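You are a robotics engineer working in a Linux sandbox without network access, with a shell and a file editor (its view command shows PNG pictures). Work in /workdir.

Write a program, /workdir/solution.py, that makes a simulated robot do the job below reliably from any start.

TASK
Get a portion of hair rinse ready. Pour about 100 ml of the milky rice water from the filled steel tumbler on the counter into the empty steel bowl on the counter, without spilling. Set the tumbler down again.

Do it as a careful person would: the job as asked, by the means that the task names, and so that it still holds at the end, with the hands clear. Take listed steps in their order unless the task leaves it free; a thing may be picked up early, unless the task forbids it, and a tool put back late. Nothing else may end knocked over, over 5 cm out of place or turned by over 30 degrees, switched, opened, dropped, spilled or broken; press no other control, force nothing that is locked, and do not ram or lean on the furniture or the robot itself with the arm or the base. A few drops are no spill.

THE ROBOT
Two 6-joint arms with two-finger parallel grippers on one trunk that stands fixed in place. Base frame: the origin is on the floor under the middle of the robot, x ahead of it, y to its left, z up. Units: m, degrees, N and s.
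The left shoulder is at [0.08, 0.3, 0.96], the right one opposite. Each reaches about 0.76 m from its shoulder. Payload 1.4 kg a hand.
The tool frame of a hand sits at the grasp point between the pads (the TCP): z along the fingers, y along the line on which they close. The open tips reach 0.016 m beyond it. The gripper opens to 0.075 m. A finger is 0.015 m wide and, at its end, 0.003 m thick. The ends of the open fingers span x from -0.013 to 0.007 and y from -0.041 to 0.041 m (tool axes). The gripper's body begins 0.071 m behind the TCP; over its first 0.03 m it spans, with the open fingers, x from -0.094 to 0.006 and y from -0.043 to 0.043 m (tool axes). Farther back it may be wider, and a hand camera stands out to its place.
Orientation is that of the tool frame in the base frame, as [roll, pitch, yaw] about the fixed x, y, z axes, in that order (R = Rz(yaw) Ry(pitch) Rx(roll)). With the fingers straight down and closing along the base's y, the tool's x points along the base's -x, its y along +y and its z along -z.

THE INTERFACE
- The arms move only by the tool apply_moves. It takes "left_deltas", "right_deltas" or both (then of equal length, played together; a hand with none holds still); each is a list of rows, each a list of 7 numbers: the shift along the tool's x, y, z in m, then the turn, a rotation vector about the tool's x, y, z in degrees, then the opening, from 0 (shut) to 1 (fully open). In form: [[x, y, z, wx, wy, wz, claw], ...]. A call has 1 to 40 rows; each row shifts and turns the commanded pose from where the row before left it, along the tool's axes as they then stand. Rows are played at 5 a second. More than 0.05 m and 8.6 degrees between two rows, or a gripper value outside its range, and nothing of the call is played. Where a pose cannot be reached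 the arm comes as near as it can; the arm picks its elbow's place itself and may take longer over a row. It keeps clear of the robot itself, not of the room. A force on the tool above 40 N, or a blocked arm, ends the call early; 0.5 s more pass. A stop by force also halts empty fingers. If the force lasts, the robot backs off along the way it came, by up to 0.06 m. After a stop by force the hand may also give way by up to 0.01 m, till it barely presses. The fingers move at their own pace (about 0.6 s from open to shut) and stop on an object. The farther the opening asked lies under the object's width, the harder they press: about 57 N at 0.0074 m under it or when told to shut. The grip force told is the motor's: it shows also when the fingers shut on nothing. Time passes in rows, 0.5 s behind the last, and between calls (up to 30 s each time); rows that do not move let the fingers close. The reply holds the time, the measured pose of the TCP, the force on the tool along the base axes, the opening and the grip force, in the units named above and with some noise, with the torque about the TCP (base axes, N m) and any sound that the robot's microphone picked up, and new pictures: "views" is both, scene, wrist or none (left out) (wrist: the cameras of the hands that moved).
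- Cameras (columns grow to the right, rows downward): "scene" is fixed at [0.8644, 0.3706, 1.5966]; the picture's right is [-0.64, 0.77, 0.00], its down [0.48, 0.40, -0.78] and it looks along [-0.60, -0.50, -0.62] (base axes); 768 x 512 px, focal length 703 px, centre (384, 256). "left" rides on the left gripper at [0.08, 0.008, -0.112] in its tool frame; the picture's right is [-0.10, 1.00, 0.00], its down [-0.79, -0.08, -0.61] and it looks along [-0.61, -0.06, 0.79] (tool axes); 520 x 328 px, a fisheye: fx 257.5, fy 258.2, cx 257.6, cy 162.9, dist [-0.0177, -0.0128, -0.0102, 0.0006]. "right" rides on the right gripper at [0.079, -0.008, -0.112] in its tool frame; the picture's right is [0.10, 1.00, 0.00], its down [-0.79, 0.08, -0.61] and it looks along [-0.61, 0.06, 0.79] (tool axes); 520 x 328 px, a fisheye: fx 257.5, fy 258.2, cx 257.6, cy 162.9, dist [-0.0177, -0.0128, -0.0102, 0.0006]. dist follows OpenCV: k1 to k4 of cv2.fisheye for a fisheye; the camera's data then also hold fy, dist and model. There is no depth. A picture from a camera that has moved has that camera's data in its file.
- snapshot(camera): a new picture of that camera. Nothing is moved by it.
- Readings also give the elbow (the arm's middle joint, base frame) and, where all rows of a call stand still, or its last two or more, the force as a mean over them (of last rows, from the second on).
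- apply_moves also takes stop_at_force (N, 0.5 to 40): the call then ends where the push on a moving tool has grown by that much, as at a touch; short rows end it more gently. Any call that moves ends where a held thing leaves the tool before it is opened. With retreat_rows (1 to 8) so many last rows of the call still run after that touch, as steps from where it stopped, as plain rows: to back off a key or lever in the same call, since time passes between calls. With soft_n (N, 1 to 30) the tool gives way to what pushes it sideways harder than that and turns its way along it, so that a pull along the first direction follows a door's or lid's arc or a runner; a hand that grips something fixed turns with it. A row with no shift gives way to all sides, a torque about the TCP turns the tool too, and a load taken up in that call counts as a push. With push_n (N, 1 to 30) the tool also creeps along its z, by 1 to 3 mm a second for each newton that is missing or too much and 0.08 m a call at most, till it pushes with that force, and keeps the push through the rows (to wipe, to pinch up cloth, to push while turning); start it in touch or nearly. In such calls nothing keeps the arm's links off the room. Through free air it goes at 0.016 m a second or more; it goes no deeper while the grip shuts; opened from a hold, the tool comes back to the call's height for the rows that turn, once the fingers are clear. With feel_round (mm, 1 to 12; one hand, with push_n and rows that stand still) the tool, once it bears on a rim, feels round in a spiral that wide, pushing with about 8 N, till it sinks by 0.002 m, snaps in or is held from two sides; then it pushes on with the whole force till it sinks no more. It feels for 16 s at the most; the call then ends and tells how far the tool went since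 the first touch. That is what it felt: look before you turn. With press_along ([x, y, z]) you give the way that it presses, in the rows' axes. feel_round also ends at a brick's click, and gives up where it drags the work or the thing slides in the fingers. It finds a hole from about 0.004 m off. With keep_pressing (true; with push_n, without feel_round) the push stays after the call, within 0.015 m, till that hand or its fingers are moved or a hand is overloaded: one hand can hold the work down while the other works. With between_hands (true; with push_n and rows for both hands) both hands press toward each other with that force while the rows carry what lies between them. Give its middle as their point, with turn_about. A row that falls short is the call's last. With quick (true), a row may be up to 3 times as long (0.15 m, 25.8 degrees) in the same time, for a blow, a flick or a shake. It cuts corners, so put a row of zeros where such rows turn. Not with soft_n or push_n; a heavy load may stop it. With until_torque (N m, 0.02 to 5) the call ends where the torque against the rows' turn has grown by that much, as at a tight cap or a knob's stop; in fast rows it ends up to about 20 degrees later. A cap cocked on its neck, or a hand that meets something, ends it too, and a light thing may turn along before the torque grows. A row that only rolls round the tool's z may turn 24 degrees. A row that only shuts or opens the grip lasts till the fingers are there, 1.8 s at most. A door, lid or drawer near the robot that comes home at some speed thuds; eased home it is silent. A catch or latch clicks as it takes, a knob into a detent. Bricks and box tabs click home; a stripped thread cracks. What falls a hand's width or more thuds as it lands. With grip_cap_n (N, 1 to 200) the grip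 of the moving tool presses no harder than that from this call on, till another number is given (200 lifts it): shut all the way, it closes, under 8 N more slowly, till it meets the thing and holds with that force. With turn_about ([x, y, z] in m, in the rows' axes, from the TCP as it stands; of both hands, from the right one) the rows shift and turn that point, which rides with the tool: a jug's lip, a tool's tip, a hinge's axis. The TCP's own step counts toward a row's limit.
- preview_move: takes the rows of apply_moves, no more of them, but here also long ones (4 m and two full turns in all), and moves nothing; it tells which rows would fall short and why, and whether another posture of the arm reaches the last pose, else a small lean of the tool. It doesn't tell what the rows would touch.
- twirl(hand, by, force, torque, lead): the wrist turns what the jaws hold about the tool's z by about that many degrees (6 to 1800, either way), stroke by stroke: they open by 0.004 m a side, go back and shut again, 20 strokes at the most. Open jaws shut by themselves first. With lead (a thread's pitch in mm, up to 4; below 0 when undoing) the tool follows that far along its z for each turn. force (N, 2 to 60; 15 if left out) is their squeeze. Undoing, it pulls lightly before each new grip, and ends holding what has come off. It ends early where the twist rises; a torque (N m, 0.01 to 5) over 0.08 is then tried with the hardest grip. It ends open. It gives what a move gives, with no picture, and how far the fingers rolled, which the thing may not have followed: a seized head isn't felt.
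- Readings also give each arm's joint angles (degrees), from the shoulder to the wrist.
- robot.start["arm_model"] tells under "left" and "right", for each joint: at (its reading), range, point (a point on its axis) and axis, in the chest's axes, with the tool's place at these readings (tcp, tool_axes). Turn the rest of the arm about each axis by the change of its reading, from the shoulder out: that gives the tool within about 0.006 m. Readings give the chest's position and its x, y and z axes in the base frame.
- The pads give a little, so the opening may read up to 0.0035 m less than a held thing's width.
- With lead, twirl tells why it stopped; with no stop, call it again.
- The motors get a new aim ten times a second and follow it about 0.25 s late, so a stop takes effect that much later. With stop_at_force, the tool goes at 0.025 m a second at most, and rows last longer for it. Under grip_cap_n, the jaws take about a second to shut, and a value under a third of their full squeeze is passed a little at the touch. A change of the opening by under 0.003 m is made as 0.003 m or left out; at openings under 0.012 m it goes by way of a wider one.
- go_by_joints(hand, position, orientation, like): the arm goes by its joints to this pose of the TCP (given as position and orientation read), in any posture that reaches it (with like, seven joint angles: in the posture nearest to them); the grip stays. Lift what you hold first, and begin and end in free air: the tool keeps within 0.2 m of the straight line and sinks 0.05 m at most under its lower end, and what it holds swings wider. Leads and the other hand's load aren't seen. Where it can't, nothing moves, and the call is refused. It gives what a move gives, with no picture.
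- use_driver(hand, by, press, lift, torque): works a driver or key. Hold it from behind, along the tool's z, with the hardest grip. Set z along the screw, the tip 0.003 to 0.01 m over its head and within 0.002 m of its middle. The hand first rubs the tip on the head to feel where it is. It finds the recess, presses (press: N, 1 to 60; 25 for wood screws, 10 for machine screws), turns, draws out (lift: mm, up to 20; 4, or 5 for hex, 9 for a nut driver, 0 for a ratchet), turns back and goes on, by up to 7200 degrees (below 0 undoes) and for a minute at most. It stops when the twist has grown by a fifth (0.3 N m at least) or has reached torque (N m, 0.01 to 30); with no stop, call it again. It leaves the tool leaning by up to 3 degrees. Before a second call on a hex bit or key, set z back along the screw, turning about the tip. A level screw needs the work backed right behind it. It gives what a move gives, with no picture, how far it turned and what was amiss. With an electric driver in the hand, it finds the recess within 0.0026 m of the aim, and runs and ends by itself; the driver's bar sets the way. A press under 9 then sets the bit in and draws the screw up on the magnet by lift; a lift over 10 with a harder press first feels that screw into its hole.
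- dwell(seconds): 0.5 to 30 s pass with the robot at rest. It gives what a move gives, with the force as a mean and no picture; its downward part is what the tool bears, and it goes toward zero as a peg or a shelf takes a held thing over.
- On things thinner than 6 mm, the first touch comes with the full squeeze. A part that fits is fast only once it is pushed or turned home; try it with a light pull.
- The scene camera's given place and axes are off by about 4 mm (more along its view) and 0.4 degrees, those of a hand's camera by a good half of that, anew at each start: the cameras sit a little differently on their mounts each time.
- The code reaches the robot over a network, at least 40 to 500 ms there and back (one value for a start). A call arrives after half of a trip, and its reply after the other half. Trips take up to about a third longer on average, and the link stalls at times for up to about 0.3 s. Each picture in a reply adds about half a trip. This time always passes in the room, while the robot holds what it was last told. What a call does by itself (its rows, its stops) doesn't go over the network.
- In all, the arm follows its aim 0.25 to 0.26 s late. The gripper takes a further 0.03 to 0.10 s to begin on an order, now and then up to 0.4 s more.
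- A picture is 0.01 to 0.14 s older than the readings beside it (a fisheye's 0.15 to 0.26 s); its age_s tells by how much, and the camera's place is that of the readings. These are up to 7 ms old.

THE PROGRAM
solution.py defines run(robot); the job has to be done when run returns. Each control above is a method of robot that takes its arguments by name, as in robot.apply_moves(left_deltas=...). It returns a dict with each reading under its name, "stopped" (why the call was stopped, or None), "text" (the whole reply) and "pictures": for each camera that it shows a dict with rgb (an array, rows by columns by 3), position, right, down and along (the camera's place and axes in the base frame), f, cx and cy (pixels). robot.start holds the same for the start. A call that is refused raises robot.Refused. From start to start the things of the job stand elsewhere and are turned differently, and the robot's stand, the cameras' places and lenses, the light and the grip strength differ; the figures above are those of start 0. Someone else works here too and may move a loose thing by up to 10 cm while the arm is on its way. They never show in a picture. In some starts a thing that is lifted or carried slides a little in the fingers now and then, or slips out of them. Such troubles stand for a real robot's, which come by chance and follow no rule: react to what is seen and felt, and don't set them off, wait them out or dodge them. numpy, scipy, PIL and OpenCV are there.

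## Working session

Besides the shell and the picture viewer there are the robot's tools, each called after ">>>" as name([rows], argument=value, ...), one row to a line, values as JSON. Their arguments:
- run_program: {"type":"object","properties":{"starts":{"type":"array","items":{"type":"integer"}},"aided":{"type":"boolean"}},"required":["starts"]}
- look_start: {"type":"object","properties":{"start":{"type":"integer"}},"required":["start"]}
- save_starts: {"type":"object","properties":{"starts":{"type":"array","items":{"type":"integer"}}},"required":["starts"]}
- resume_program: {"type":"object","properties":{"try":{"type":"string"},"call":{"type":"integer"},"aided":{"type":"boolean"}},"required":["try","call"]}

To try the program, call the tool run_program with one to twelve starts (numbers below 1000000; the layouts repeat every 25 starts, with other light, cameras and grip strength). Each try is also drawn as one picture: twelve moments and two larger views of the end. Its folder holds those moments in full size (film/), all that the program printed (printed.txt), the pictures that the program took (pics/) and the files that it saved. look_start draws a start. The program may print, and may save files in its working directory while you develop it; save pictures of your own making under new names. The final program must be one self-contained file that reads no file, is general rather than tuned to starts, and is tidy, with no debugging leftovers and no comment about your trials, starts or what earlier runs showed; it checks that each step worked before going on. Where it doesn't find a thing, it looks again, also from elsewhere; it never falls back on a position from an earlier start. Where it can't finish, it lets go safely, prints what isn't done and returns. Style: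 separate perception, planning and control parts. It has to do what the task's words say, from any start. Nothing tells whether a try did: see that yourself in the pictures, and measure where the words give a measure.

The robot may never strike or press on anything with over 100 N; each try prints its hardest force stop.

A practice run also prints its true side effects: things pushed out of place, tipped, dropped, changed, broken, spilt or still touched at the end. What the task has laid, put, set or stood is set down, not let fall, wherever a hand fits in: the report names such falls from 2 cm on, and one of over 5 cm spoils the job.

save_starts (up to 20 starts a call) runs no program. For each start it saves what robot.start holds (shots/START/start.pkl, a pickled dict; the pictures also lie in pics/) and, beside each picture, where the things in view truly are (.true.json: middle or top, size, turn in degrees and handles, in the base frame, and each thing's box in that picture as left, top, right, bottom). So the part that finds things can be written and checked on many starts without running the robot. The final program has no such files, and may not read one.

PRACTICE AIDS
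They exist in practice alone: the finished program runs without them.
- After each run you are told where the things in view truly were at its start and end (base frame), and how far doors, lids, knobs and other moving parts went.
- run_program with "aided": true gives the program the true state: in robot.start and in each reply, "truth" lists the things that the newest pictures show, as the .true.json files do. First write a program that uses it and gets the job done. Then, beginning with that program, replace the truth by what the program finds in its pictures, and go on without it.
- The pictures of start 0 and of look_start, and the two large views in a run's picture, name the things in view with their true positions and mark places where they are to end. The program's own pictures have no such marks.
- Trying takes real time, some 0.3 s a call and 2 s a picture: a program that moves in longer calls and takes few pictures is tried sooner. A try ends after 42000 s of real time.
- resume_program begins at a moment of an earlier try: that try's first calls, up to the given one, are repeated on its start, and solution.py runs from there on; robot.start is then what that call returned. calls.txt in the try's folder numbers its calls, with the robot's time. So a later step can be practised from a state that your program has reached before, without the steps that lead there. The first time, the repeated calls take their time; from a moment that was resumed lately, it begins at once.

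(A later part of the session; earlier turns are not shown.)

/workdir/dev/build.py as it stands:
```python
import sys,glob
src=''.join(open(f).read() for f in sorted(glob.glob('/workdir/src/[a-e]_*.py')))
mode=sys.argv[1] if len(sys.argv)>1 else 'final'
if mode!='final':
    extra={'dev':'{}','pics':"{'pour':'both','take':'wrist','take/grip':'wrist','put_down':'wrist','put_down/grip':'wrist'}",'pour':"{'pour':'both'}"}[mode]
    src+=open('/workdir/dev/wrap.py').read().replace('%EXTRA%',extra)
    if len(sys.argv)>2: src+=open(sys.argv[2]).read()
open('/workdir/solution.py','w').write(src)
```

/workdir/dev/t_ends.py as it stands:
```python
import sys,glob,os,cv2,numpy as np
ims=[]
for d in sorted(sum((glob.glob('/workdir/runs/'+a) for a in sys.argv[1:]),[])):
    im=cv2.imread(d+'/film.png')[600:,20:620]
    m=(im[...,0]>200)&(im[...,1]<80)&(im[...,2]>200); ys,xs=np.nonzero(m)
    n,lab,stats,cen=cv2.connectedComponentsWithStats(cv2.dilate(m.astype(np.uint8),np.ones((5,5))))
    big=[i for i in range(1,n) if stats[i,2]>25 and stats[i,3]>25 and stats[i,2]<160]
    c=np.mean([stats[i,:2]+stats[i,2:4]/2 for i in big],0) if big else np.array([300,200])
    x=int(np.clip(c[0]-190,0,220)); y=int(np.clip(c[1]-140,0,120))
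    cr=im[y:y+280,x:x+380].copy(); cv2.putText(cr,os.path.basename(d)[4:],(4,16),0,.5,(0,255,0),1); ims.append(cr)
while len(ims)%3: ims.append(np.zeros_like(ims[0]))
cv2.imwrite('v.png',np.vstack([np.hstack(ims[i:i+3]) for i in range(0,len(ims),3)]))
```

View /workdir/dev/v.png

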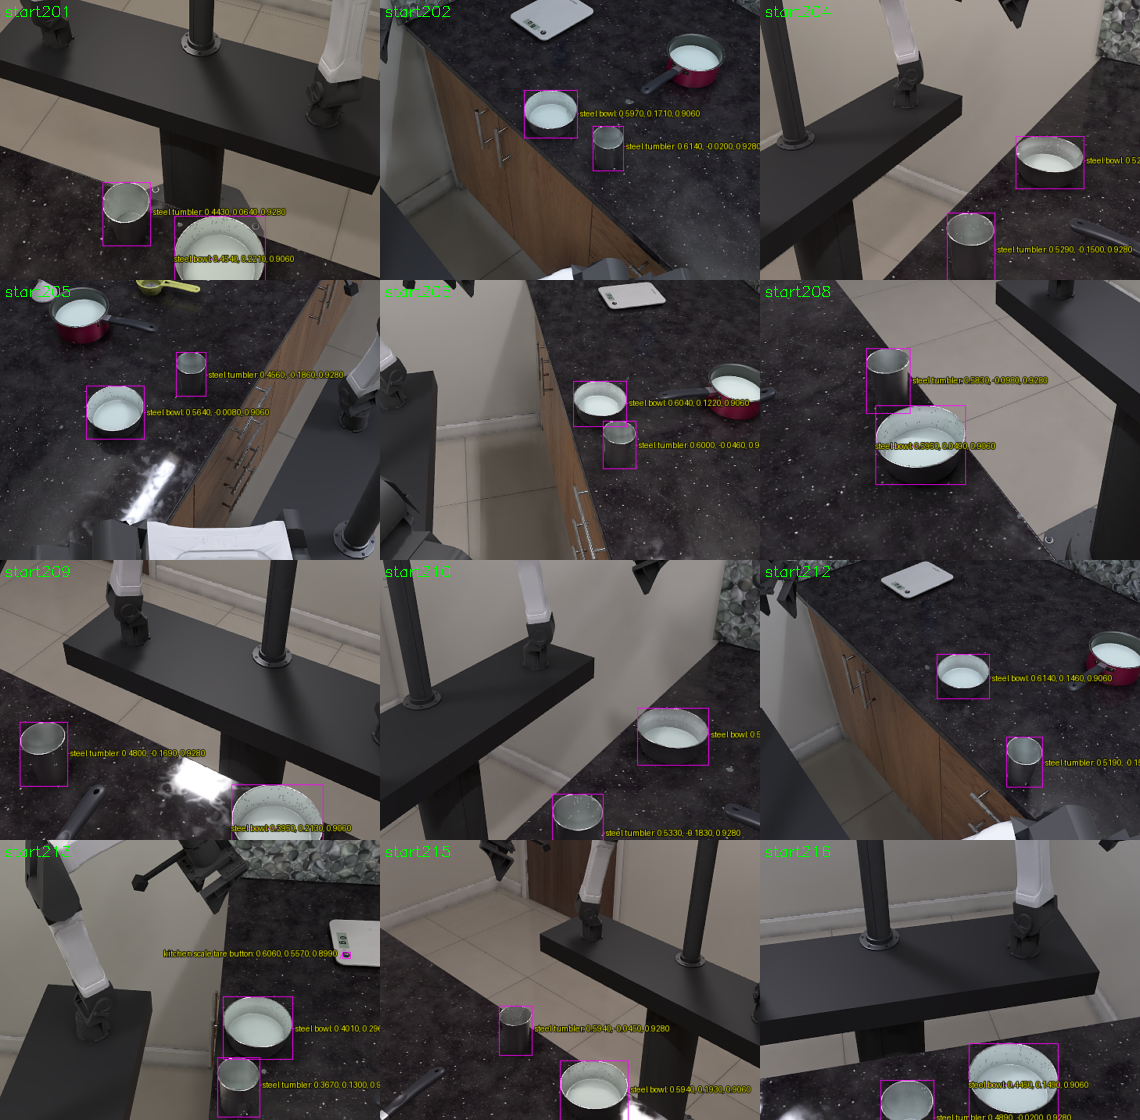

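```bash
cd /workdir; python3 dev/build.py final; awk 'length>120{print FILENAME": "FNR": "length}' solution.py; grep -n "open(\|pickle\|truth\|_LOG\|FAKE" solution.py; python3 -c "import solution; print('imports fine')"; rm -rf __pycache__; sed -n '1066,1300p' solution.py
```

```text
imports fine

    # ---- handling the tumbler ----

    def take(self):
        """Grasp the tumbler from the side and lift it."""
        arm = self.arm
        heading, _ = plan_grasp(arm.side, self.places[TUMBLER], self.places[BOWL])
        arm.travel(sighting_pose(self.places[TUMBLER], heading))
        if not self.spot(arm.look(), TUMBLER, self.places[TUMBLER], 0.025):
            raise Trouble("the tumbler is no longer where it was")
        if self.bowl_has_moved():
            raise Trouble("the bowl is no longer where it was")
        place = self.line_up(heading)
        grasp = grasp_pose(place, heading)
        for share in (0.25, 0.55, 0.8):
            arm.move(backed_off(grasp).toward(grasp, share), 0.05, exact=True, rest=0)
        arm.move(grasp, 0.05, exact=True)
        mouth = Rim(arm.pose.local(place) * [1, 0, 1], UP @ arm.pose.axes)
        arm.grip(0.0)
        if not 0.054 < arm.opening < 0.068:
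            arm.grip(1.0)
            raise Trouble("the fingers missed the tumbler")
        self.hold = Hold(mouth, arm.opening, arm.lean)
        near_home = self.home is not None and spacing(place, self.home) < 0.03
        self.home = np.r_[self.home[:2], place[2]] if near_home else place
        self.carry(straight_path(arm.aim, taking_weight(arm.aim), 0.05))

    def line_up(self, heading):
        """Bring the open hand down squarely in front of the tumbler; gives the place that its outline shows."""
        arm, place = self.arm, self.places[TUMBLER]
        above, before = (backed_off(grasp_pose(place, heading), rise) for rise in (0.07, 0.008))
        arm.follow(straight_path(arm.aim, above) + straight_path(above, before))
        for _ in range(4):
            expected, place = place, standing_tumbler(arm.look(), place, heading)
            if place is None:
                break
            if np.linalg.norm(place - expected) < 0.01:
                return place
            arm.move(backed_off(grasp_pose(place, heading)), 0.05, exact=True)
        raise Trouble("the tumbler is not in front of the fingers")

    def carry(self, path, rest=2):
        """Follow a path of aims with the tumbler, and feel whether it is still held as before."""
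        try:
            self.arm.follow(path, rest)
        finally:
            self.feel_hold()

    def carry_to(self, target, speed=0.1, rest=2):
        self.carry(straight_path(self.arm.aim, self.arm.allowing_for_lag(target), speed, 22.0), rest)

    def carry_across(self, target):
        """Take the tumbler to another part of the counter."""
        bowl = self.places[BOWL]
        counter = max(self.home[2] - TUMBLER.height, bowl[2] - BOWL.height)
        self.front = min(self.front, bowl[0], self.home[0])
        path = carrying_path(self.arm.side, self.arm.pose, target, self.hold.mouth, bowl, counter, self.front)
        self.carry([self.arm.allowing_for_lag(pose) for pose in path], rest=1)

    def feel_hold(self):
        """Notice from the opening a loss of the tumbler, or a slide.

        Where it narrows, the squeeze has driven the tapered wall up between the fingers, and the
        mouth tips away from the hand. Where it widens, the tumbler has dropped some way.
        """
        hold, opening = self.hold, self.arm.opening
        if opening < 0.045:
            self.hold = None
            if self.stop_tilt is None:
                self.held = None
            raise Trouble("the tumbler slipped from the fingers")
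        narrowing = hold.opening - opening
        if narrowing < -0.0012:
            self.doubt_hold()
        elif abs(narrowing) > 0.0005:
            centre = hold.mouth.centre + narrowing / (4 * TAPER) * hold.mouth.normal
            tipping = turn([0, 1, 0], 900 * max(narrowing, 0))
            hold.mouth = Rim(tipping @ centre, tipping @ hold.mouth.normal)
            hold.opening = opening

    def doubt_hold(self):
        if self.hold.sure:
            self.hold.sure = False
            raise Trouble("the tumbler has shifted in the fingers")

    def mouth(self):
        """The held tumbler's rim in the base frame."""
        pose = self.arm.pose
        return Rim(pose.carry(self.hold.mouth.centre), pose.axes @ self.hold.mouth.normal)

    def tilt(self):
        return angle_between(self.mouth().normal, UP)

    def look_past_tumbler(self):
        """See how the tumbler has rolled between the fingers; gives the picture without it."""
        view, pose, expected = self.arm.look(), self.arm.pose, self.mouth()
        seen, score = fit_tumbler(view, expected, pose.axes[:, 1], (0.006, 0.003, 0.008), 4.0)
        if (score < 0.48 or angle_between(seen.normal, expected.normal) > 6
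                or abs((seen.centre - expected.centre) @ expected.normal) > 0.01):
            self.doubt_hold()
        rolling = align(self.hold.mouth.normal, seen.normal @ pose.axes)
        self.hold.mouth = Rim(rolling @ self.hold.mouth.centre, rolling @ self.hold.mouth.normal)
        view.hide(tumbler_points(self.mouth()))
        return view

    def see_bowl(self, spans, levelling=False):
        """Find the bowl past the held tumbler; gives how far it is from where it was expected, or None.

        With levelling, its rim also tells how the hand leans, which is weighed against the lean at the grasp.
        """
        view, expected, pivot = self.look_past_tumbler(), self.places[BOWL], self.arm.pose.position
        for span in spans:
            for rim in find_rims(view, BOWL, expected, span, tip=6.0 if levelling else 3.0):
                place = pivot + align(rim.normal, UP) @ (rim.centre - pivot)
                place[2] = max(place[2], self.home[2] - TUMBLER.height + BOWL.height)
                self.places[BOWL] = place
                if levelling:
                    self.arm.level_by(rim)
                    self.arm.lean_toward(self.hold.lean, 0.4)
                return spacing(place, expected)
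        return None

    def pouring_pose(self, pour, tilt, high=0.0):
        return pour.pose(self.hold.mouth, self.places[BOWL], tilt, high)

    def choose_pour(self, tilts, like=None):
        pour, margin = plan_pour(self.arm.side, self.hold.mouth, self.places[BOWL], tilts, like)
        if margin < LEAST_MARGIN:
            raise Trouble("the bowl is out of this arm's reach")
        return pour

    def approach_bowl(self, tilts):
        """Bring the tumbler over the bowl by the hand's camera, tilted short of pouring; gives the way to pour."""
        look, low, _ = tilts
        pour = self.choose_pour(tilts)
        self.carry_across(self.pouring_pose(pour, 0.0, 1.0))
        for high in (1.0, 1.0, 1.3, 1.0, 1.3):
            self.carry_to(self.pouring_pose(pour, look, high))
            offset = self.see_bowl((0.04, 0.13), levelling=True)
            if offset is None:
                self.bowl_has_moved()
            elif offset < 0.025:
                self.carry_to(self.pouring_pose(pour, min(low, look + 8), 0.7), 0.05)
                if self.see_bowl((0.02,)) is not None:
                    return pour
                self.carry_to(self.pouring_pose(pour, look, high), 0.05, rest=0)
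            pour = self.choose_pour(tilts, like=pour)
        raise Trouble("the bowl does not show from the carrying hand")

    def tilt_path(self, pour, start, end, rate):
        """Aims that tilt the tumbler over the bowl at so many degrees a second."""
        tilts = np.linspace(start, end, max(int(np.ceil(5 * abs(end - start) / rate)), 3) + 1)[1:]
        return [self.arm.allowing_for_lag(self.pouring_pose(pour, tilt)) for tilt in tilts]

    def pour(self):
        """Tilt the tumbler till it can hold no more than is to stay in it, let it drain and right it."""
        tilts = look, low, stop = self.tilts()
        pour = self.approach_bowl(tilts)
        self.carry_to(self.pouring_pose(pour, low, 0.15), 0.05, rest=0)
        self.carry_to(self.pouring_pose(pour, low), 0.03, rest=0)
        self.stop_tilt = low
        try:
            nearly = max(stop - 5, low + 2)
            self.carry(self.tilt_path(pour, low, nearly, 6.0), rest=0)
            self.carry(self.tilt_path(pour, nearly, stop, 4.0), rest=5)
            if self.tilt() < stop - 0.6:
                self.carry(self.tilt_path(pour, self.tilt(), stop, 2.0), rest=3)
            self.carry([self.arm.aim], rest=4)
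        finally:
            if self.hold is not None:
                self.stop_tilt = self.tilt()
                back = self.tilt_path(pour, self.stop_tilt, min(low, self.stop_tilt - 20), 15.0)
                rising = [pose.shifted(min(0.004 * count, 0.018) * UP) for count, pose in enumerate(back, 1)]
                self.carry(rising, rest=10)
        self.carry_to(self.pouring_pose(pour, look, 1.0), 0.06)
        if self.see_bowl((0.03,)) is None and self.bowl_has_moved():
            print("The bowl was moved around the time of pouring; some of the portion may have missed it.")

    def put_down(self, wanted=None):
        """Stand the tumbler on the counter, where it came from unless told otherwise, and let go.

        An unsure hold is reckoned as one by the very rim, and is carried no farther than need be.
        """
        arm = self.arm
        arm.lean_toward(self.hold.lean)
        if not self.hold.sure:
            self.hold.mouth = Rim(np.zeros(3), self.hold.mouth.normal)
            if spacing(arm.pose.position, self.places[BOWL]) > 0.15:
                wanted = np.r_[arm.pose.position[:2], self.home[2]]
        self.home, heading = plan_setting_down(arm.side, self.home if wanted is None else wanted, self.places[BOWL])
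        if spacing(self.mouth().centre, self.home) > 0.03:
            self.carry_across(standing_pose(self.hold.mouth, self.home + 0.03 * UP, heading))
        for height in (0.025, 0.012):
            self.carry_to(standing_pose(self.hold.mouth, self.home + height * UP, heading), 0.04, rest=1)
        self.lower_onto_counter()
        self.places[TUMBLER] = self.mouth().centre
        self.hold = None
        arm.grip(1.0)
        self.back_away()

    def lower_onto_counter(self):
        """Lower the aim step by step till the hand stops following it, then ease off."""
        arm = self.arm
        heights = [arm.pose.position[2]]
        while len(heights) < 3 or heights[-3] - heights[-1] > 0.0025:
            if len(heights) > 24:
                raise Trouble("the tumbler does not meet the counter")
            self.carry([arm.aim.shifted(-step * UP) for step in (0.002, 0.004)], rest=1)
            heights.append(arm.pose.position[2])
        self.carry([arm.aim.shifted(step * UP) for step in (0.003, 0.006)], rest=0)

    def back_away(self):
        """Draw the open fingers back from the tumbler, then up."""
        arm = self.arm
        behind = backed_off(arm.aim, 0.015)
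        above = behind.shifted(max(TUMBLER.top + 0.065 - behind.position[2], 0) * UP)
        arm.follow(straight_path(arm.aim, behind, 0.06) + straight_path(behind, above), rest=0)


def run(robot):
    job = Job(robot)
    try:
        job.perform()
        print(f"Done: about {job.poured:.0f} ml are in the bowl, and the tumbler stands on the counter.")
    except Trouble as trouble:
        print(f"Not done: {trouble}. About {job.poured:.0f} ml of {PORTION:.0f} are known to be in the bowl.")
```

```bash
cd /workdir && wc -l solution.py && python3 -c "import solution; print('ok')" && md5sum solution.py && ls runs | tail -30 && grep -n "open(\|pickle\|\.save\|imwrite\|truth" solution.py
```

```text
1291 solution.py
ok
da4feeafc171565487f18e96e3d25069  solution.py
013_start32
013_start5
014_start1
014_start14
014_start3
014_start32
014_start6
014_start9
015_start100
015_start103
015_start107
015_start109
015_start111
015_start114
015_start117
015_start120
015_start122
015_start124
016_start201
016_start202
016_start204
016_start205
016_start206
016_start208
016_start209
016_start210
016_start212
016_start213
016_start215
016_start216
```

>>> run_program(starts=[318,319,321,323,300,303,307,309,311,314,322,324])

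```text
start 318: the program ran to its end; ended at 153 s after 57 calls; force stops 0; side effects: none; picture: runs/017_start318/film.png
truly, at the start (base frame, m): steel tumbler middle [0.555, -0.361, 0.928], turned -48.0 degrees; steel bowl middle [0.458, -0.027, 0.906], turned 104.0 degrees; right pot cupboard door middle [0.404, 0.251, 0.475], turned to 0.0 degrees (shut 0.0, open 94.0); kitchen scale tare button middle [0.656, 0.557, 0.899], slid to -0.0 (shut 0.0, open 0.002); left store cupboard door middle [0.404, -0.661, 0.475], turned to 0.0 degrees (shut 0.0, open 94.0)
truly, at the end (base frame, m): steel tumbler middle [0.562, -0.364, 0.928], turned -48.0 degrees; steel bowl middle [0.458, -0.027, 0.906], turned 104.0 degrees; kitchen scale tare button middle [0.656, 0.557, 0.899], slid to -0.0 (shut 0.0, open 0.002)
truly, parts that move: right pot cupboard door turns from 0 (shut) to 94 (open) degrees: 0 at the start, 0 to 0 on the way, 0 at the end; kitchen scale tare button slides from 0 (shut) to 2 (open) mm: -0 at the start, -0 to -0 on the way, -0 at the end; left store cupboard door turns from 0 (shut) to 94 (open) degrees: 0 at the start, 0 to 0 on the way, 0 at the end; top drawer unit drawer slides from 0 (shut) to 475 (open) mm: 0 at the start, 0 to 0 on the way, 0 at the end; spray button slides from 0 (shut) to 6 (open) mm: -0 at the start, -0 to -0 on the way, -0 at the end; second drawer unit drawer slides from 0 (shut) to 475 (open) mm: 0 at the start, 0 to 0 on the way, 0 at the end; dial turns from 0 (shut) to 355 (open) degrees: 0 at the start, 0 to 0 on the way, 0 at the end
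The tumbler holds 132 ml.
The tumbler holds 35 ml.
Done: about 97 ml are in the bowl, and the tumbler stands on the counter.

start 319: the program ran to its end; ended at 166 s after 63 calls; force stops 0; side effects: none; picture: runs/017_start319/film.png
truly, at the start (base frame, m): steel tumbler middle [0.583, -0.187, 0.928], turned 104.0 degrees; steel bowl middle [0.466, 0.041, 0.906], turned 169.0 degrees; top drawer unit drawer middle [0.552, -0.225, 0.755], slid to 0.0 (shut 0.0, open 0.475); second drawer unit drawer middle [0.552, -0.225, 0.605], slid to 0.0 (shut 0.0, open 0.475); right pot cupboard door middle [0.354, 0.251, 0.475], turned to 0.0 degrees (shut 0.0, open 94.0); kitchen scale tare button middle [0.606, 0.557, 0.899], slid to -0.0 (shut 0.0, open 0.002)
truly, at the end (base frame, m): steel tumbler middle [0.591, -0.182, 0.928], turned 104.0 degrees; steel bowl middle [0.466, 0.041, 0.906], turned 169.0 degrees; kitchen scale tare button middle [0.606, 0.557, 0.899], slid to -0.0 (shut 0.0, open 0.002)
truly, parts that move: top drawer unit drawer slides from 0 (shut) to 475 (open) mm: 0 at the start, 0 to 0 on the way, 0 at the end; second drawer unit drawer slides from 0 (shut) to 475 (open) mm: 0 at the start, 0 to 0 on the way, 0 at the end; right pot cupboard door turns from 0 (shut) to 94 (open) degrees: 0 at the start, 0 to 0 on the way, 0 at the end; kitchen scale tare button slides from 0 (shut) to 2 (open) mm: -0 at the start, -0 to -0 on the way, -0 at the end; spray button slides from 0 (shut) to 6 (open) mm: -0 at the start, -0 to -0 on the way, -0 at the end
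The tumbler holds 130 ml.
The tumbler holds 26 ml.
Done: about 104 ml are in the bowl, and the tumbler stands on the counter.

start 321: the program ran to its end; ended at 140 s after 58 calls; force stops 0; side effects: none; picture: runs/017_start321/film.png
truly, at the start (base frame, m): steel tumbler middle [0.454, 0.014, 0.928], turned -33.0 degrees; steel bowl middle [0.443, 0.279, 0.906], turned -74.0 degrees; top drawer unit drawer middle [0.602, -0.225, 0.755], slid to 0.0 (shut 0.0, open 0.475); kitchen scale tare button middle [0.656, 0.557, 0.899], slid to -0.0 (shut 0.0, open 0.002); second drawer unit drawer middle [0.602, -0.225, 0.605], slid to 0.0 (shut 0.0, open 0.475); right pot cupboard door middle [0.404, 0.251, 0.475], turned to 0.0 degrees (shut 0.0, open 94.0)
truly, at the end (base frame, m): steel tumbler middle [0.463, 0.009, 0.928], turned -35.0 degrees; steel bowl middle [0.443, 0.279, 0.906], turned -74.0 degrees; kitchen scale tare button middle [0.656, 0.557, 0.899], slid to -0.0 (shut 0.0, open 0.002)
truly, parts that move: top drawer unit drawer slides from 0 (shut) to 475 (open) mm: 0 at the start, 0 to 0 on the way, 0 at the end; kitchen scale tare button slides from 0 (shut) to 2 (open) mm: -0 at the start, -0 to -0 on the way, -0 at the end; second drawer unit drawer slides from 0 (shut) to 475 (open) mm: 0 at the start, 0 to 0 on the way, 0 at the end; right pot cupboard door turns from 0 (shut) to 94 (open) degrees: 0 at the start, 0 to 0 on the way, 0 at the end
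The tumbler holds 123 ml.
The tumbler holds 25 ml.
Done: about 98 ml are in the bowl, and the tumbler stands on the counter.

start 323: the program ran to its end; ended at 137 s after 56 calls; force stops 0; side effects: none; picture: runs/017_start323/film.png
truly, at the start (base frame, m): steel tumbler middle [0.554, -0.208, 0.928], turned 180.0 degrees; steel bowl middle [0.516, 0.152, 0.906], turned 85.0 degrees; top drawer unit drawer middle [0.652, -0.325, 0.755], slid to 0.0 (shut 0.0, open 0.475); kitchen scale tare button middle [0.706, 0.457, 0.899], slid to -0.0 (shut 0.0, open 0.002); second drawer unit drawer middle [0.652, -0.325, 0.605], slid to 0.0 (shut 0.0, open 0.475); right pot cupboard door middle [0.454, 0.151, 0.475], turned to 0.0 degrees (shut 0.0, open 94.0); kitchen scale middle [0.79, 0.515, 0.889], turned -88.0 degrees
truly, at the end (base frame, m): steel tumbler middle [0.564, -0.21, 0.928], turned 179.0 degrees; steel bowl middle [0.516, 0.152, 0.906], turned 85.0 degrees
truly, parts that move: top drawer unit drawer slides from 0 (shut) to 475 (open) mm: 0 at the start, 0 to 0 on the way, 0 at the end; kitchen scale tare button slides from 0 (shut) to 2 (open) mm: -0 at the start, -0 to -0 on the way, -0 at the end; second drawer unit drawer slides from 0 (shut) to 475 (open) mm: 0 at the start, 0 to 0 on the way, 0 at the end; right pot cupboard door turns from 0 (shut) to 94 (open) degrees: 0 at the start, 0 to 0 on the way, 0 at the end
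The tumbler holds 133 ml.
The tumbler holds 33 ml.
Done: about 100 ml are in the bowl, and the tumbler stands on the counter.

start 300: the program ran to its end; ended at 126 s after 54 calls; force stops 0; side effects: none; picture: runs/017_start300/film.png
truly, at the start (base frame, m): steel tumbler middle [0.466, -0.148, 0.928], turned 159.0 degrees; steel bowl middle [0.431, 0.015, 0.906], turned 110.0 degrees; top drawer unit drawer middle [0.602, -0.225, 0.755], slid to 0.0 (shut 0.0, open 0.475); second drawer unit drawer middle [0.602, -0.225, 0.605], slid to 0.0 (shut 0.0, open 0.475); right pot cupboard door middle [0.404, 0.251, 0.475], turned to 0.0 degrees (shut 0.0, open 94.0); kitchen scale tare button middle [0.656, 0.557, 0.899], slid to -0.0 (shut 0.0, open 0.002)
truly, at the end (base frame, m): steel tumbler middle [0.472, -0.147, 0.928], turned 157.0 degrees; steel bowl middle [0.431, 0.015, 0.906], turned 111.0 degrees; kitchen scale tare button middle [0.656, 0.557, 0.899], slid to -0.0 (shut 0.0, open 0.002)
truly, parts that move: top drawer unit drawer slides from 0 (shut) to 475 (open) mm: 0 at the start, 0 to 0 on the way, 0 at the end; second drawer unit drawer slides from 0 (shut) to 475 (open) mm: 0 at the start, 0 to 0 on the way, 0 at the end; right pot cupboard door turns from 0 (shut) to 94 (open) degrees: 0 at the start, 0 to 0 on the way, 0 at the end; kitchen scale tare button slides from 0 (shut) to 2 (open) mm: -0 at the start, -0 to -0 on the way, -0 at the end
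The tumbler holds 132 ml.
The tumbler holds 33 ml.
Done: about 99 ml are in the bowl, and the tumbler stands on the counter.

start 303: the program ran to its end; ended at 129 s after 55 calls; force stops 0; side effects: none; picture: runs/017_start303/film.png
truly, at the start (base frame, m): steel tumbler middle [0.424, -0.187, 0.928], turned -155.0 degrees; steel bowl middle [0.418, 0.097, 0.906], turned 75.0 degrees; top drawer unit drawer middle [0.552, -0.225, 0.755], slid to 0.0 (shut 0.0, open 0.475); second drawer unit drawer middle [0.552, -0.225, 0.605], slid to 0.0 (shut 0.0, open 0.475); right pot cupboard door middle [0.354, 0.251, 0.475], turned to 0.0 degrees (shut 0.0, open 94.0); kitchen scale tare button middle [0.606, 0.557, 0.899], slid to -0.0 (shut 0.0, open 0.002); teaspoon middle [0.68, -0.525, 0.887], turned 7.0 degrees; strainer middle [0.703, -0.422, 0.9], turned -170.0 degrees
truly, at the end (base frame, m): steel tumbler middle [0.434, -0.187, 0.928], turned -136.0 degrees; steel bowl middle [0.418, 0.097, 0.906], turned 75.0 degrees; kitchen scale tare button middle [0.606, 0.557, 0.899], slid to -0.0 (shut 0.0, open 0.002)
truly, parts that move: top drawer unit drawer slides from 0 (shut) to 475 (open) mm: 0 at the start, 0 to 0 on the way, 0 at the end; second drawer unit drawer slides from 0 (shut) to 475 (open) mm: 0 at the start, 0 to 0 on the way, 0 at the end; right pot cupboard door turns from 0 (shut) to 94 (open) degrees: 0 at the start, 0 to 0 on the way, 0 at the end; kitchen scale tare button slides from 0 (shut) to 2 (open) mm: -0 at the start, -0 to -0 on the way, -0 at the end
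The tumbler holds 131 ml.
The tumbler holds 32 ml.
Done: about 99 ml are in the bowl, and the tumbler stands on the counter.

start 307: the program ran to its end; ended at 361 s after 148 calls; force stops 0; side effects: none; picture: runs/017_start307/film.png
truly, at the start (base frame, m): steel tumbler middle [0.518, -0.184, 0.928], turned -175.0 degrees; steel bowl middle [0.571, 0.171, 0.906], turned -42.0 degrees; top drawer unit drawer middle [0.702, -0.375, 0.755], slid to 0.0 (shut 0.0, open 0.475); second drawer unit drawer middle [0.702, -0.375, 0.605], slid to 0.0 (shut 0.0, open 0.475)
truly, at the end (base frame, m): steel tumbler middle [0.547, -0.105, 0.928], turned -127.0 degrees; steel bowl middle [0.571, 0.171, 0.906], turned -42.0 degrees
truly, parts that move: top drawer unit drawer slides from 0 (shut) to 475 (open) mm: 0 at the start, 0 to 0 on the way, 0 at the end; second drawer unit drawer slides from 0 (shut) to 475 (open) mm: 0 at the start, 0 to 0 on the way, 0 at the end; kitchen scale tare button slides from 0 (shut) to 2 (open) mm: -0 at the start, -0 to -0 on the way, -0 at the end
The tumbler holds 123 ml.
A step failed: the tumbler has shifted in the fingers.
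The tumbler holds 25 ml.
Done: about 99 ml are in the bowl, and the tumbler stands on the counter.

start 309: the program ran to its end; ended at 238 s after 105 calls; force stops 0; side effects: none; picture: runs/017_start309/film.png
truly, at the start (base frame, m): steel tumbler middle [0.473, -0.17, 0.928], turned -162.0 degrees; steel bowl middle [0.395, 0.213, 0.906], turned -105.0 degrees; top drawer unit drawer middle [0.552, -0.225, 0.755], slid to 0.0 (shut 0.0, open 0.475); kitchen scale tare button middle [0.606, 0.557, 0.899], slid to -0.0 (shut 0.0, open 0.002); second drawer unit drawer middle [0.552, -0.225, 0.605], slid to 0.0 (shut 0.0, open 0.475); right pot cupboard door middle [0.354, 0.251, 0.475], turned to 0.0 degrees (shut 0.0, open 94.0)
truly, at the end (base frame, m): steel tumbler middle [0.478, -0.17, 0.928], turned -162.0 degrees; steel bowl middle [0.395, 0.213, 0.906], turned -105.0 degrees; kitchen scale tare button middle [0.606, 0.557, 0.899], slid to -0.0 (shut 0.0, open 0.002)
truly, parts that move: top drawer unit drawer slides from 0 (shut) to 475 (open) mm: 0 at the start, 0 to 0 on the way, 0 at the end; kitchen scale tare button slides from 0 (shut) to 2 (open) mm: -0 at the start, -0 to -0 on the way, -0 at the end; second drawer unit drawer slides from 0 (shut) to 475 (open) mm: 0 at the start, 0 to 0 on the way, 0 at the end; right pot cupboard door turns from 0 (shut) to 94 (open) degrees: 0 at the start, 0 to 0 on the way, 0 at the end
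The tumbler holds 126 ml.
A step failed: the bowl does not show from the carrying hand.
The tumbler holds 22 ml.
Done: about 104 ml are in the bowl, and the tumbler stands on the counter.

start 311: the program ran to its end; ended at 282 s after 114 calls; force stops 0; side effects: none; picture: runs/017_start311/film.png
truly, at the start (base frame, m): steel tumbler middle [0.586, -0.221, 0.928], turned 6.0 degrees; steel bowl middle [0.585, 0.18, 0.906], turned 5.0 degrees; top drawer unit drawer middle [0.752, -0.225, 0.755], slid to 0.0 (shut 0.0, open 0.475); right pot cupboard door middle [0.554, 0.251, 0.475], turned to 0.0 degrees (shut 0.0, open 94.0)
truly, at the end (base frame, m): steel tumbler middle [0.584, -0.067, 0.928], turned 29.0 degrees; steel bowl middle [0.585, 0.18, 0.906], turned 5.0 degrees
truly, parts that move: top drawer unit drawer slides from 0 (shut) to 475 (open) mm: 0 at the start, 0 to 0 on the way, 0 at the end; right pot cupboard door turns from 0 (shut) to 94 (open) degrees: 0 at the start, 0 to 0 on the way, 0 at the end; second drawer unit drawer slides from 0 (shut) to 475 (open) mm: 0 at the start, 0 to 0 on the way, 0 at the end; kitchen scale tare button slides from 0 (shut) to 2 (open) mm: -0 at the start, -0 to -0 on the way, -0 at the end
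The tumbler holds 128 ml.
A step failed: the tumbler has shifted in the fingers.
A step failed: the tumbler has shifted in the fingers.
The tumbler holds 29 ml.
Done: about 99 ml are in the bowl, and the tumbler stands on the counter.

start 314: the program ran to its end; ended at 148 s after 56 calls; force stops 0; side effects: none; picture: runs/017_start314/film.png
truly, at the start (base frame, m): steel tumbler middle [0.492, -0.116, 0.928], turned 41.0 degrees; steel bowl middle [0.68, 0.133, 0.906], turned -38.0 degrees; top drawer unit drawer middle [0.602, -0.275, 0.755], slid to 0.0 (shut 0.0, open 0.475); kitchen scale tare button middle [0.656, 0.507, 0.899], slid to -0.0 (shut 0.0, open 0.002); second drawer unit drawer middle [0.602, -0.275, 0.605], slid to 0.0 (shut 0.0, open 0.475); right pot cupboard door middle [0.404, 0.201, 0.475], turned to 0.0 degrees (shut 0.0, open 94.0)
truly, at the end (base frame, m): steel tumbler middle [0.501, -0.122, 0.928], turned 34.0 degrees; steel bowl middle [0.68, 0.133, 0.906], turned -38.0 degrees
truly, parts that move: top drawer unit drawer slides from 0 (shut) to 475 (open) mm: 0 at the start, 0 to 0 on the way, 0 at the end; kitchen scale tare button slides from 0 (shut) to 2 (open) mm: -0 at the start, -0 to -0 on the way, -0 at the end; second drawer unit drawer slides from 0 (shut) to 475 (open) mm: 0 at the start, 0 to 0 on the way, 0 at the end; right pot cupboard door turns from 0 (shut) to 94 (open) degrees: 0 at the start, 0 to 0 on the way, 0 at the end
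The tumbler holds 125 ml.
The tumbler holds 25 ml.
Done: about 100 ml are in the bowl, and the tumbler stands on the counter.

start 322: the program ran to its end; ended at 204 s after 83 calls; force stops 0; side effects: none; picture: runs/017_start322/film.png
truly, at the start (base frame, m): steel tumbler middle [0.606, -0.095, 0.928], turned -114.0 degrees; steel bowl middle [0.572, 0.127, 0.906], turned -60.0 degrees; top drawer unit drawer middle [0.652, -0.325, 0.755], slid to 0.0 (shut 0.0, open 0.475); second drawer unit drawer middle [0.652, -0.325, 0.605], slid to 0.0 (shut 0.0, open 0.475); right pot cupboard door middle [0.454, 0.151, 0.475], turned to 0.0 degrees (shut 0.0, open 94.0)
truly, at the end (base frame, m): steel tumbler middle [0.595, -0.041, 0.928], turned -108.0 degrees; steel bowl middle [0.572, 0.127, 0.906], turned -60.0 degrees
truly, parts that move: top drawer unit drawer slides from 0 (shut) to 475 (open) mm: 0 at the start, 0 to 0 on the way, 0 at the end; second drawer unit drawer slides from 0 (shut) to 475 (open) mm: 0 at the start, 0 to 0 on the way, 0 at the end; right pot cupboard door turns from 0 (shut) to 94 (open) degrees: 0 at the start, 0 to 0 on the way, 0 at the end; kitchen scale tare button slides from 0 (shut) to 2 (open) mm: -0 at the start, -0 to -0 on the way, -0 at the end
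The tumbler holds 133 ml.
The tumbler holds 31 ml.
Done: about 102 ml are in the bowl, and the tumbler stands on the counter.

start 324: the program ran to its end; ended at 133 s after 57 calls; force stops 0; side effects: none; picture: runs/017_start324/film.png
truly, at the start (base frame, m): steel tumbler middle [0.473, -0.349, 0.928], turned -160.0 degrees; steel bowl middle [0.503, 0.044, 0.906], turned 11.0 degrees; right pot cupboard door middle [0.354, 0.251, 0.475], turned to 0.0 degrees (shut 0.0, open 94.0); left store cupboard door middle [0.354, -0.661, 0.475], turned to 0.0 degrees (shut 0.0, open 94.0); kitchen scale tare button middle [0.606, 0.557, 0.899], slid to -0.0 (shut 0.0, open 0.002); comb middle [0.7, -0.595, 0.882], turned -4.0 degrees; teaspoon middle [0.68, -0.525, 0.887], turned 7.0 degrees
truly, at the end (base frame, m): steel tumbler middle [0.486, -0.348, 0.928], turned -156.0 degrees; steel bowl middle [0.503, 0.044, 0.906], turned 11.0 degrees; kitchen scale tare button middle [0.606, 0.557, 0.899], slid to -0.0 (shut 0.0, open 0.002)
truly, parts that move: right pot cupboard door turns from 0 (shut) to 94 (open) degrees: 0 at the start, 0 to 0 on the way, 0 at the end; left store cupboard door turns from 0 (shut) to 94 (open) degrees: 0 at the start, 0 to 0 on the way, 0 at the end; kitchen scale tare button slides from 0 (shut) to 2 (open) mm: -0 at the start, -0 to -0 on the way, -0 at the end; top drawer unit drawer slides from 0 (shut) to 475 (open) mm: 0 at the start, 0 to 0 on the way, 0 at the end; spray button slides from 0 (shut) to 6 (open) mm: -0 at the start, -0 to -0 on the way, -0 at the end; second drawer unit drawer slides from 0 (shut) to 475 (open) mm: 0 at the start, 0 to 0 on the way, 0 at the end
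The tumbler holds 131 ml.
The tumbler holds 15 ml.
Done: about 116 ml are in the bowl, and the tumbler stands on the counter.
```

```bash
cd /workdir/dev; python3 t_ends.py '017*'; ls ../runs/017_start324 ../runs/017_start324/pics | head -80; cat ../runs/017_start324/calls.txt
```

```text
../runs/017_start324:
calls.txt
film
film.png
pics
printed.txt
solution.py

../runs/017_start324/pics:
000_left.json
000_left.png
000_right.json
000_right.png
000_scene.json
000_scene.png
009_right.json
009_right.png
011_right.json
011_right.png
014_right.json
014_right.png
016_right.json
016_right.png
019_right.json
019_right.png
020_scene.json
020_scene.png
022_right.json
022_right.png
025_right.json
025_right.png
037_right.json
037_right.png
040_right.json
040_right.png
050_right.json
050_right.png
068_right.json
068_right.png
071_right.json
071_right.png
073_right.json
073_right.png
1 3.4 s apply_moves
2 6.1 s apply_moves
3 8.3 s apply_moves
4 11.3 s apply_moves
5 16.8 s apply_moves
6 16.9 s snapshot
7 21.3 s apply_moves
8 21.4 s snapshot
9 25.1 s apply_moves
10 25.2 s snapshot
11 29.1 s apply_moves
12 29.2 s snapshot
13 32.6 s apply_moves
14 32.6 s snapshot
15 33.4 s snapshot
16 36.7 s apply_moves
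17 36.8 s snapshot
18 39.6 s apply_moves
19 39.6 s snapshot
20 42.1 s apply_moves
21 43.5 s apply_moves
22 44.6 s apply_moves
23 46.0 s apply_moves
24 48.0 s apply_moves
25 50.2 s apply_moves
26 56.8 s apply_moves
27 59.8 s apply_moves
28 59.9 s snapshot
29 63.2 s apply_moves
30 63.3 s snapshot
31 66.4 s apply_moves
32 67.8 s apply_moves
33 73.2 s apply_moves
34 76.2 s apply_moves
35 78.0 s apply_moves
36 83.0 s apply_moves
37 86.1 s apply_moves
38 86.2 s snapshot
39 93.6 s apply_moves
40 94.8 s apply_moves
41 96.2 s apply_moves
42 97.3 s apply_moves
43 98.5 s apply_moves
44 99.7 s apply_moves
45 100.9 s apply_moves
46 102.1 s apply_moves
47 103.3 s apply_moves
48 104.2 s apply_moves
49 106.0 s apply_moves
50 109.2 s apply_moves
51 114.2 s apply_moves
52 114.2 s snapshot
53 122.0 s apply_moves
54 122.0 s snapshot
55 125.9 s apply_moves
56 125.9 s snapshot
57 132.6 s apply_moves
```

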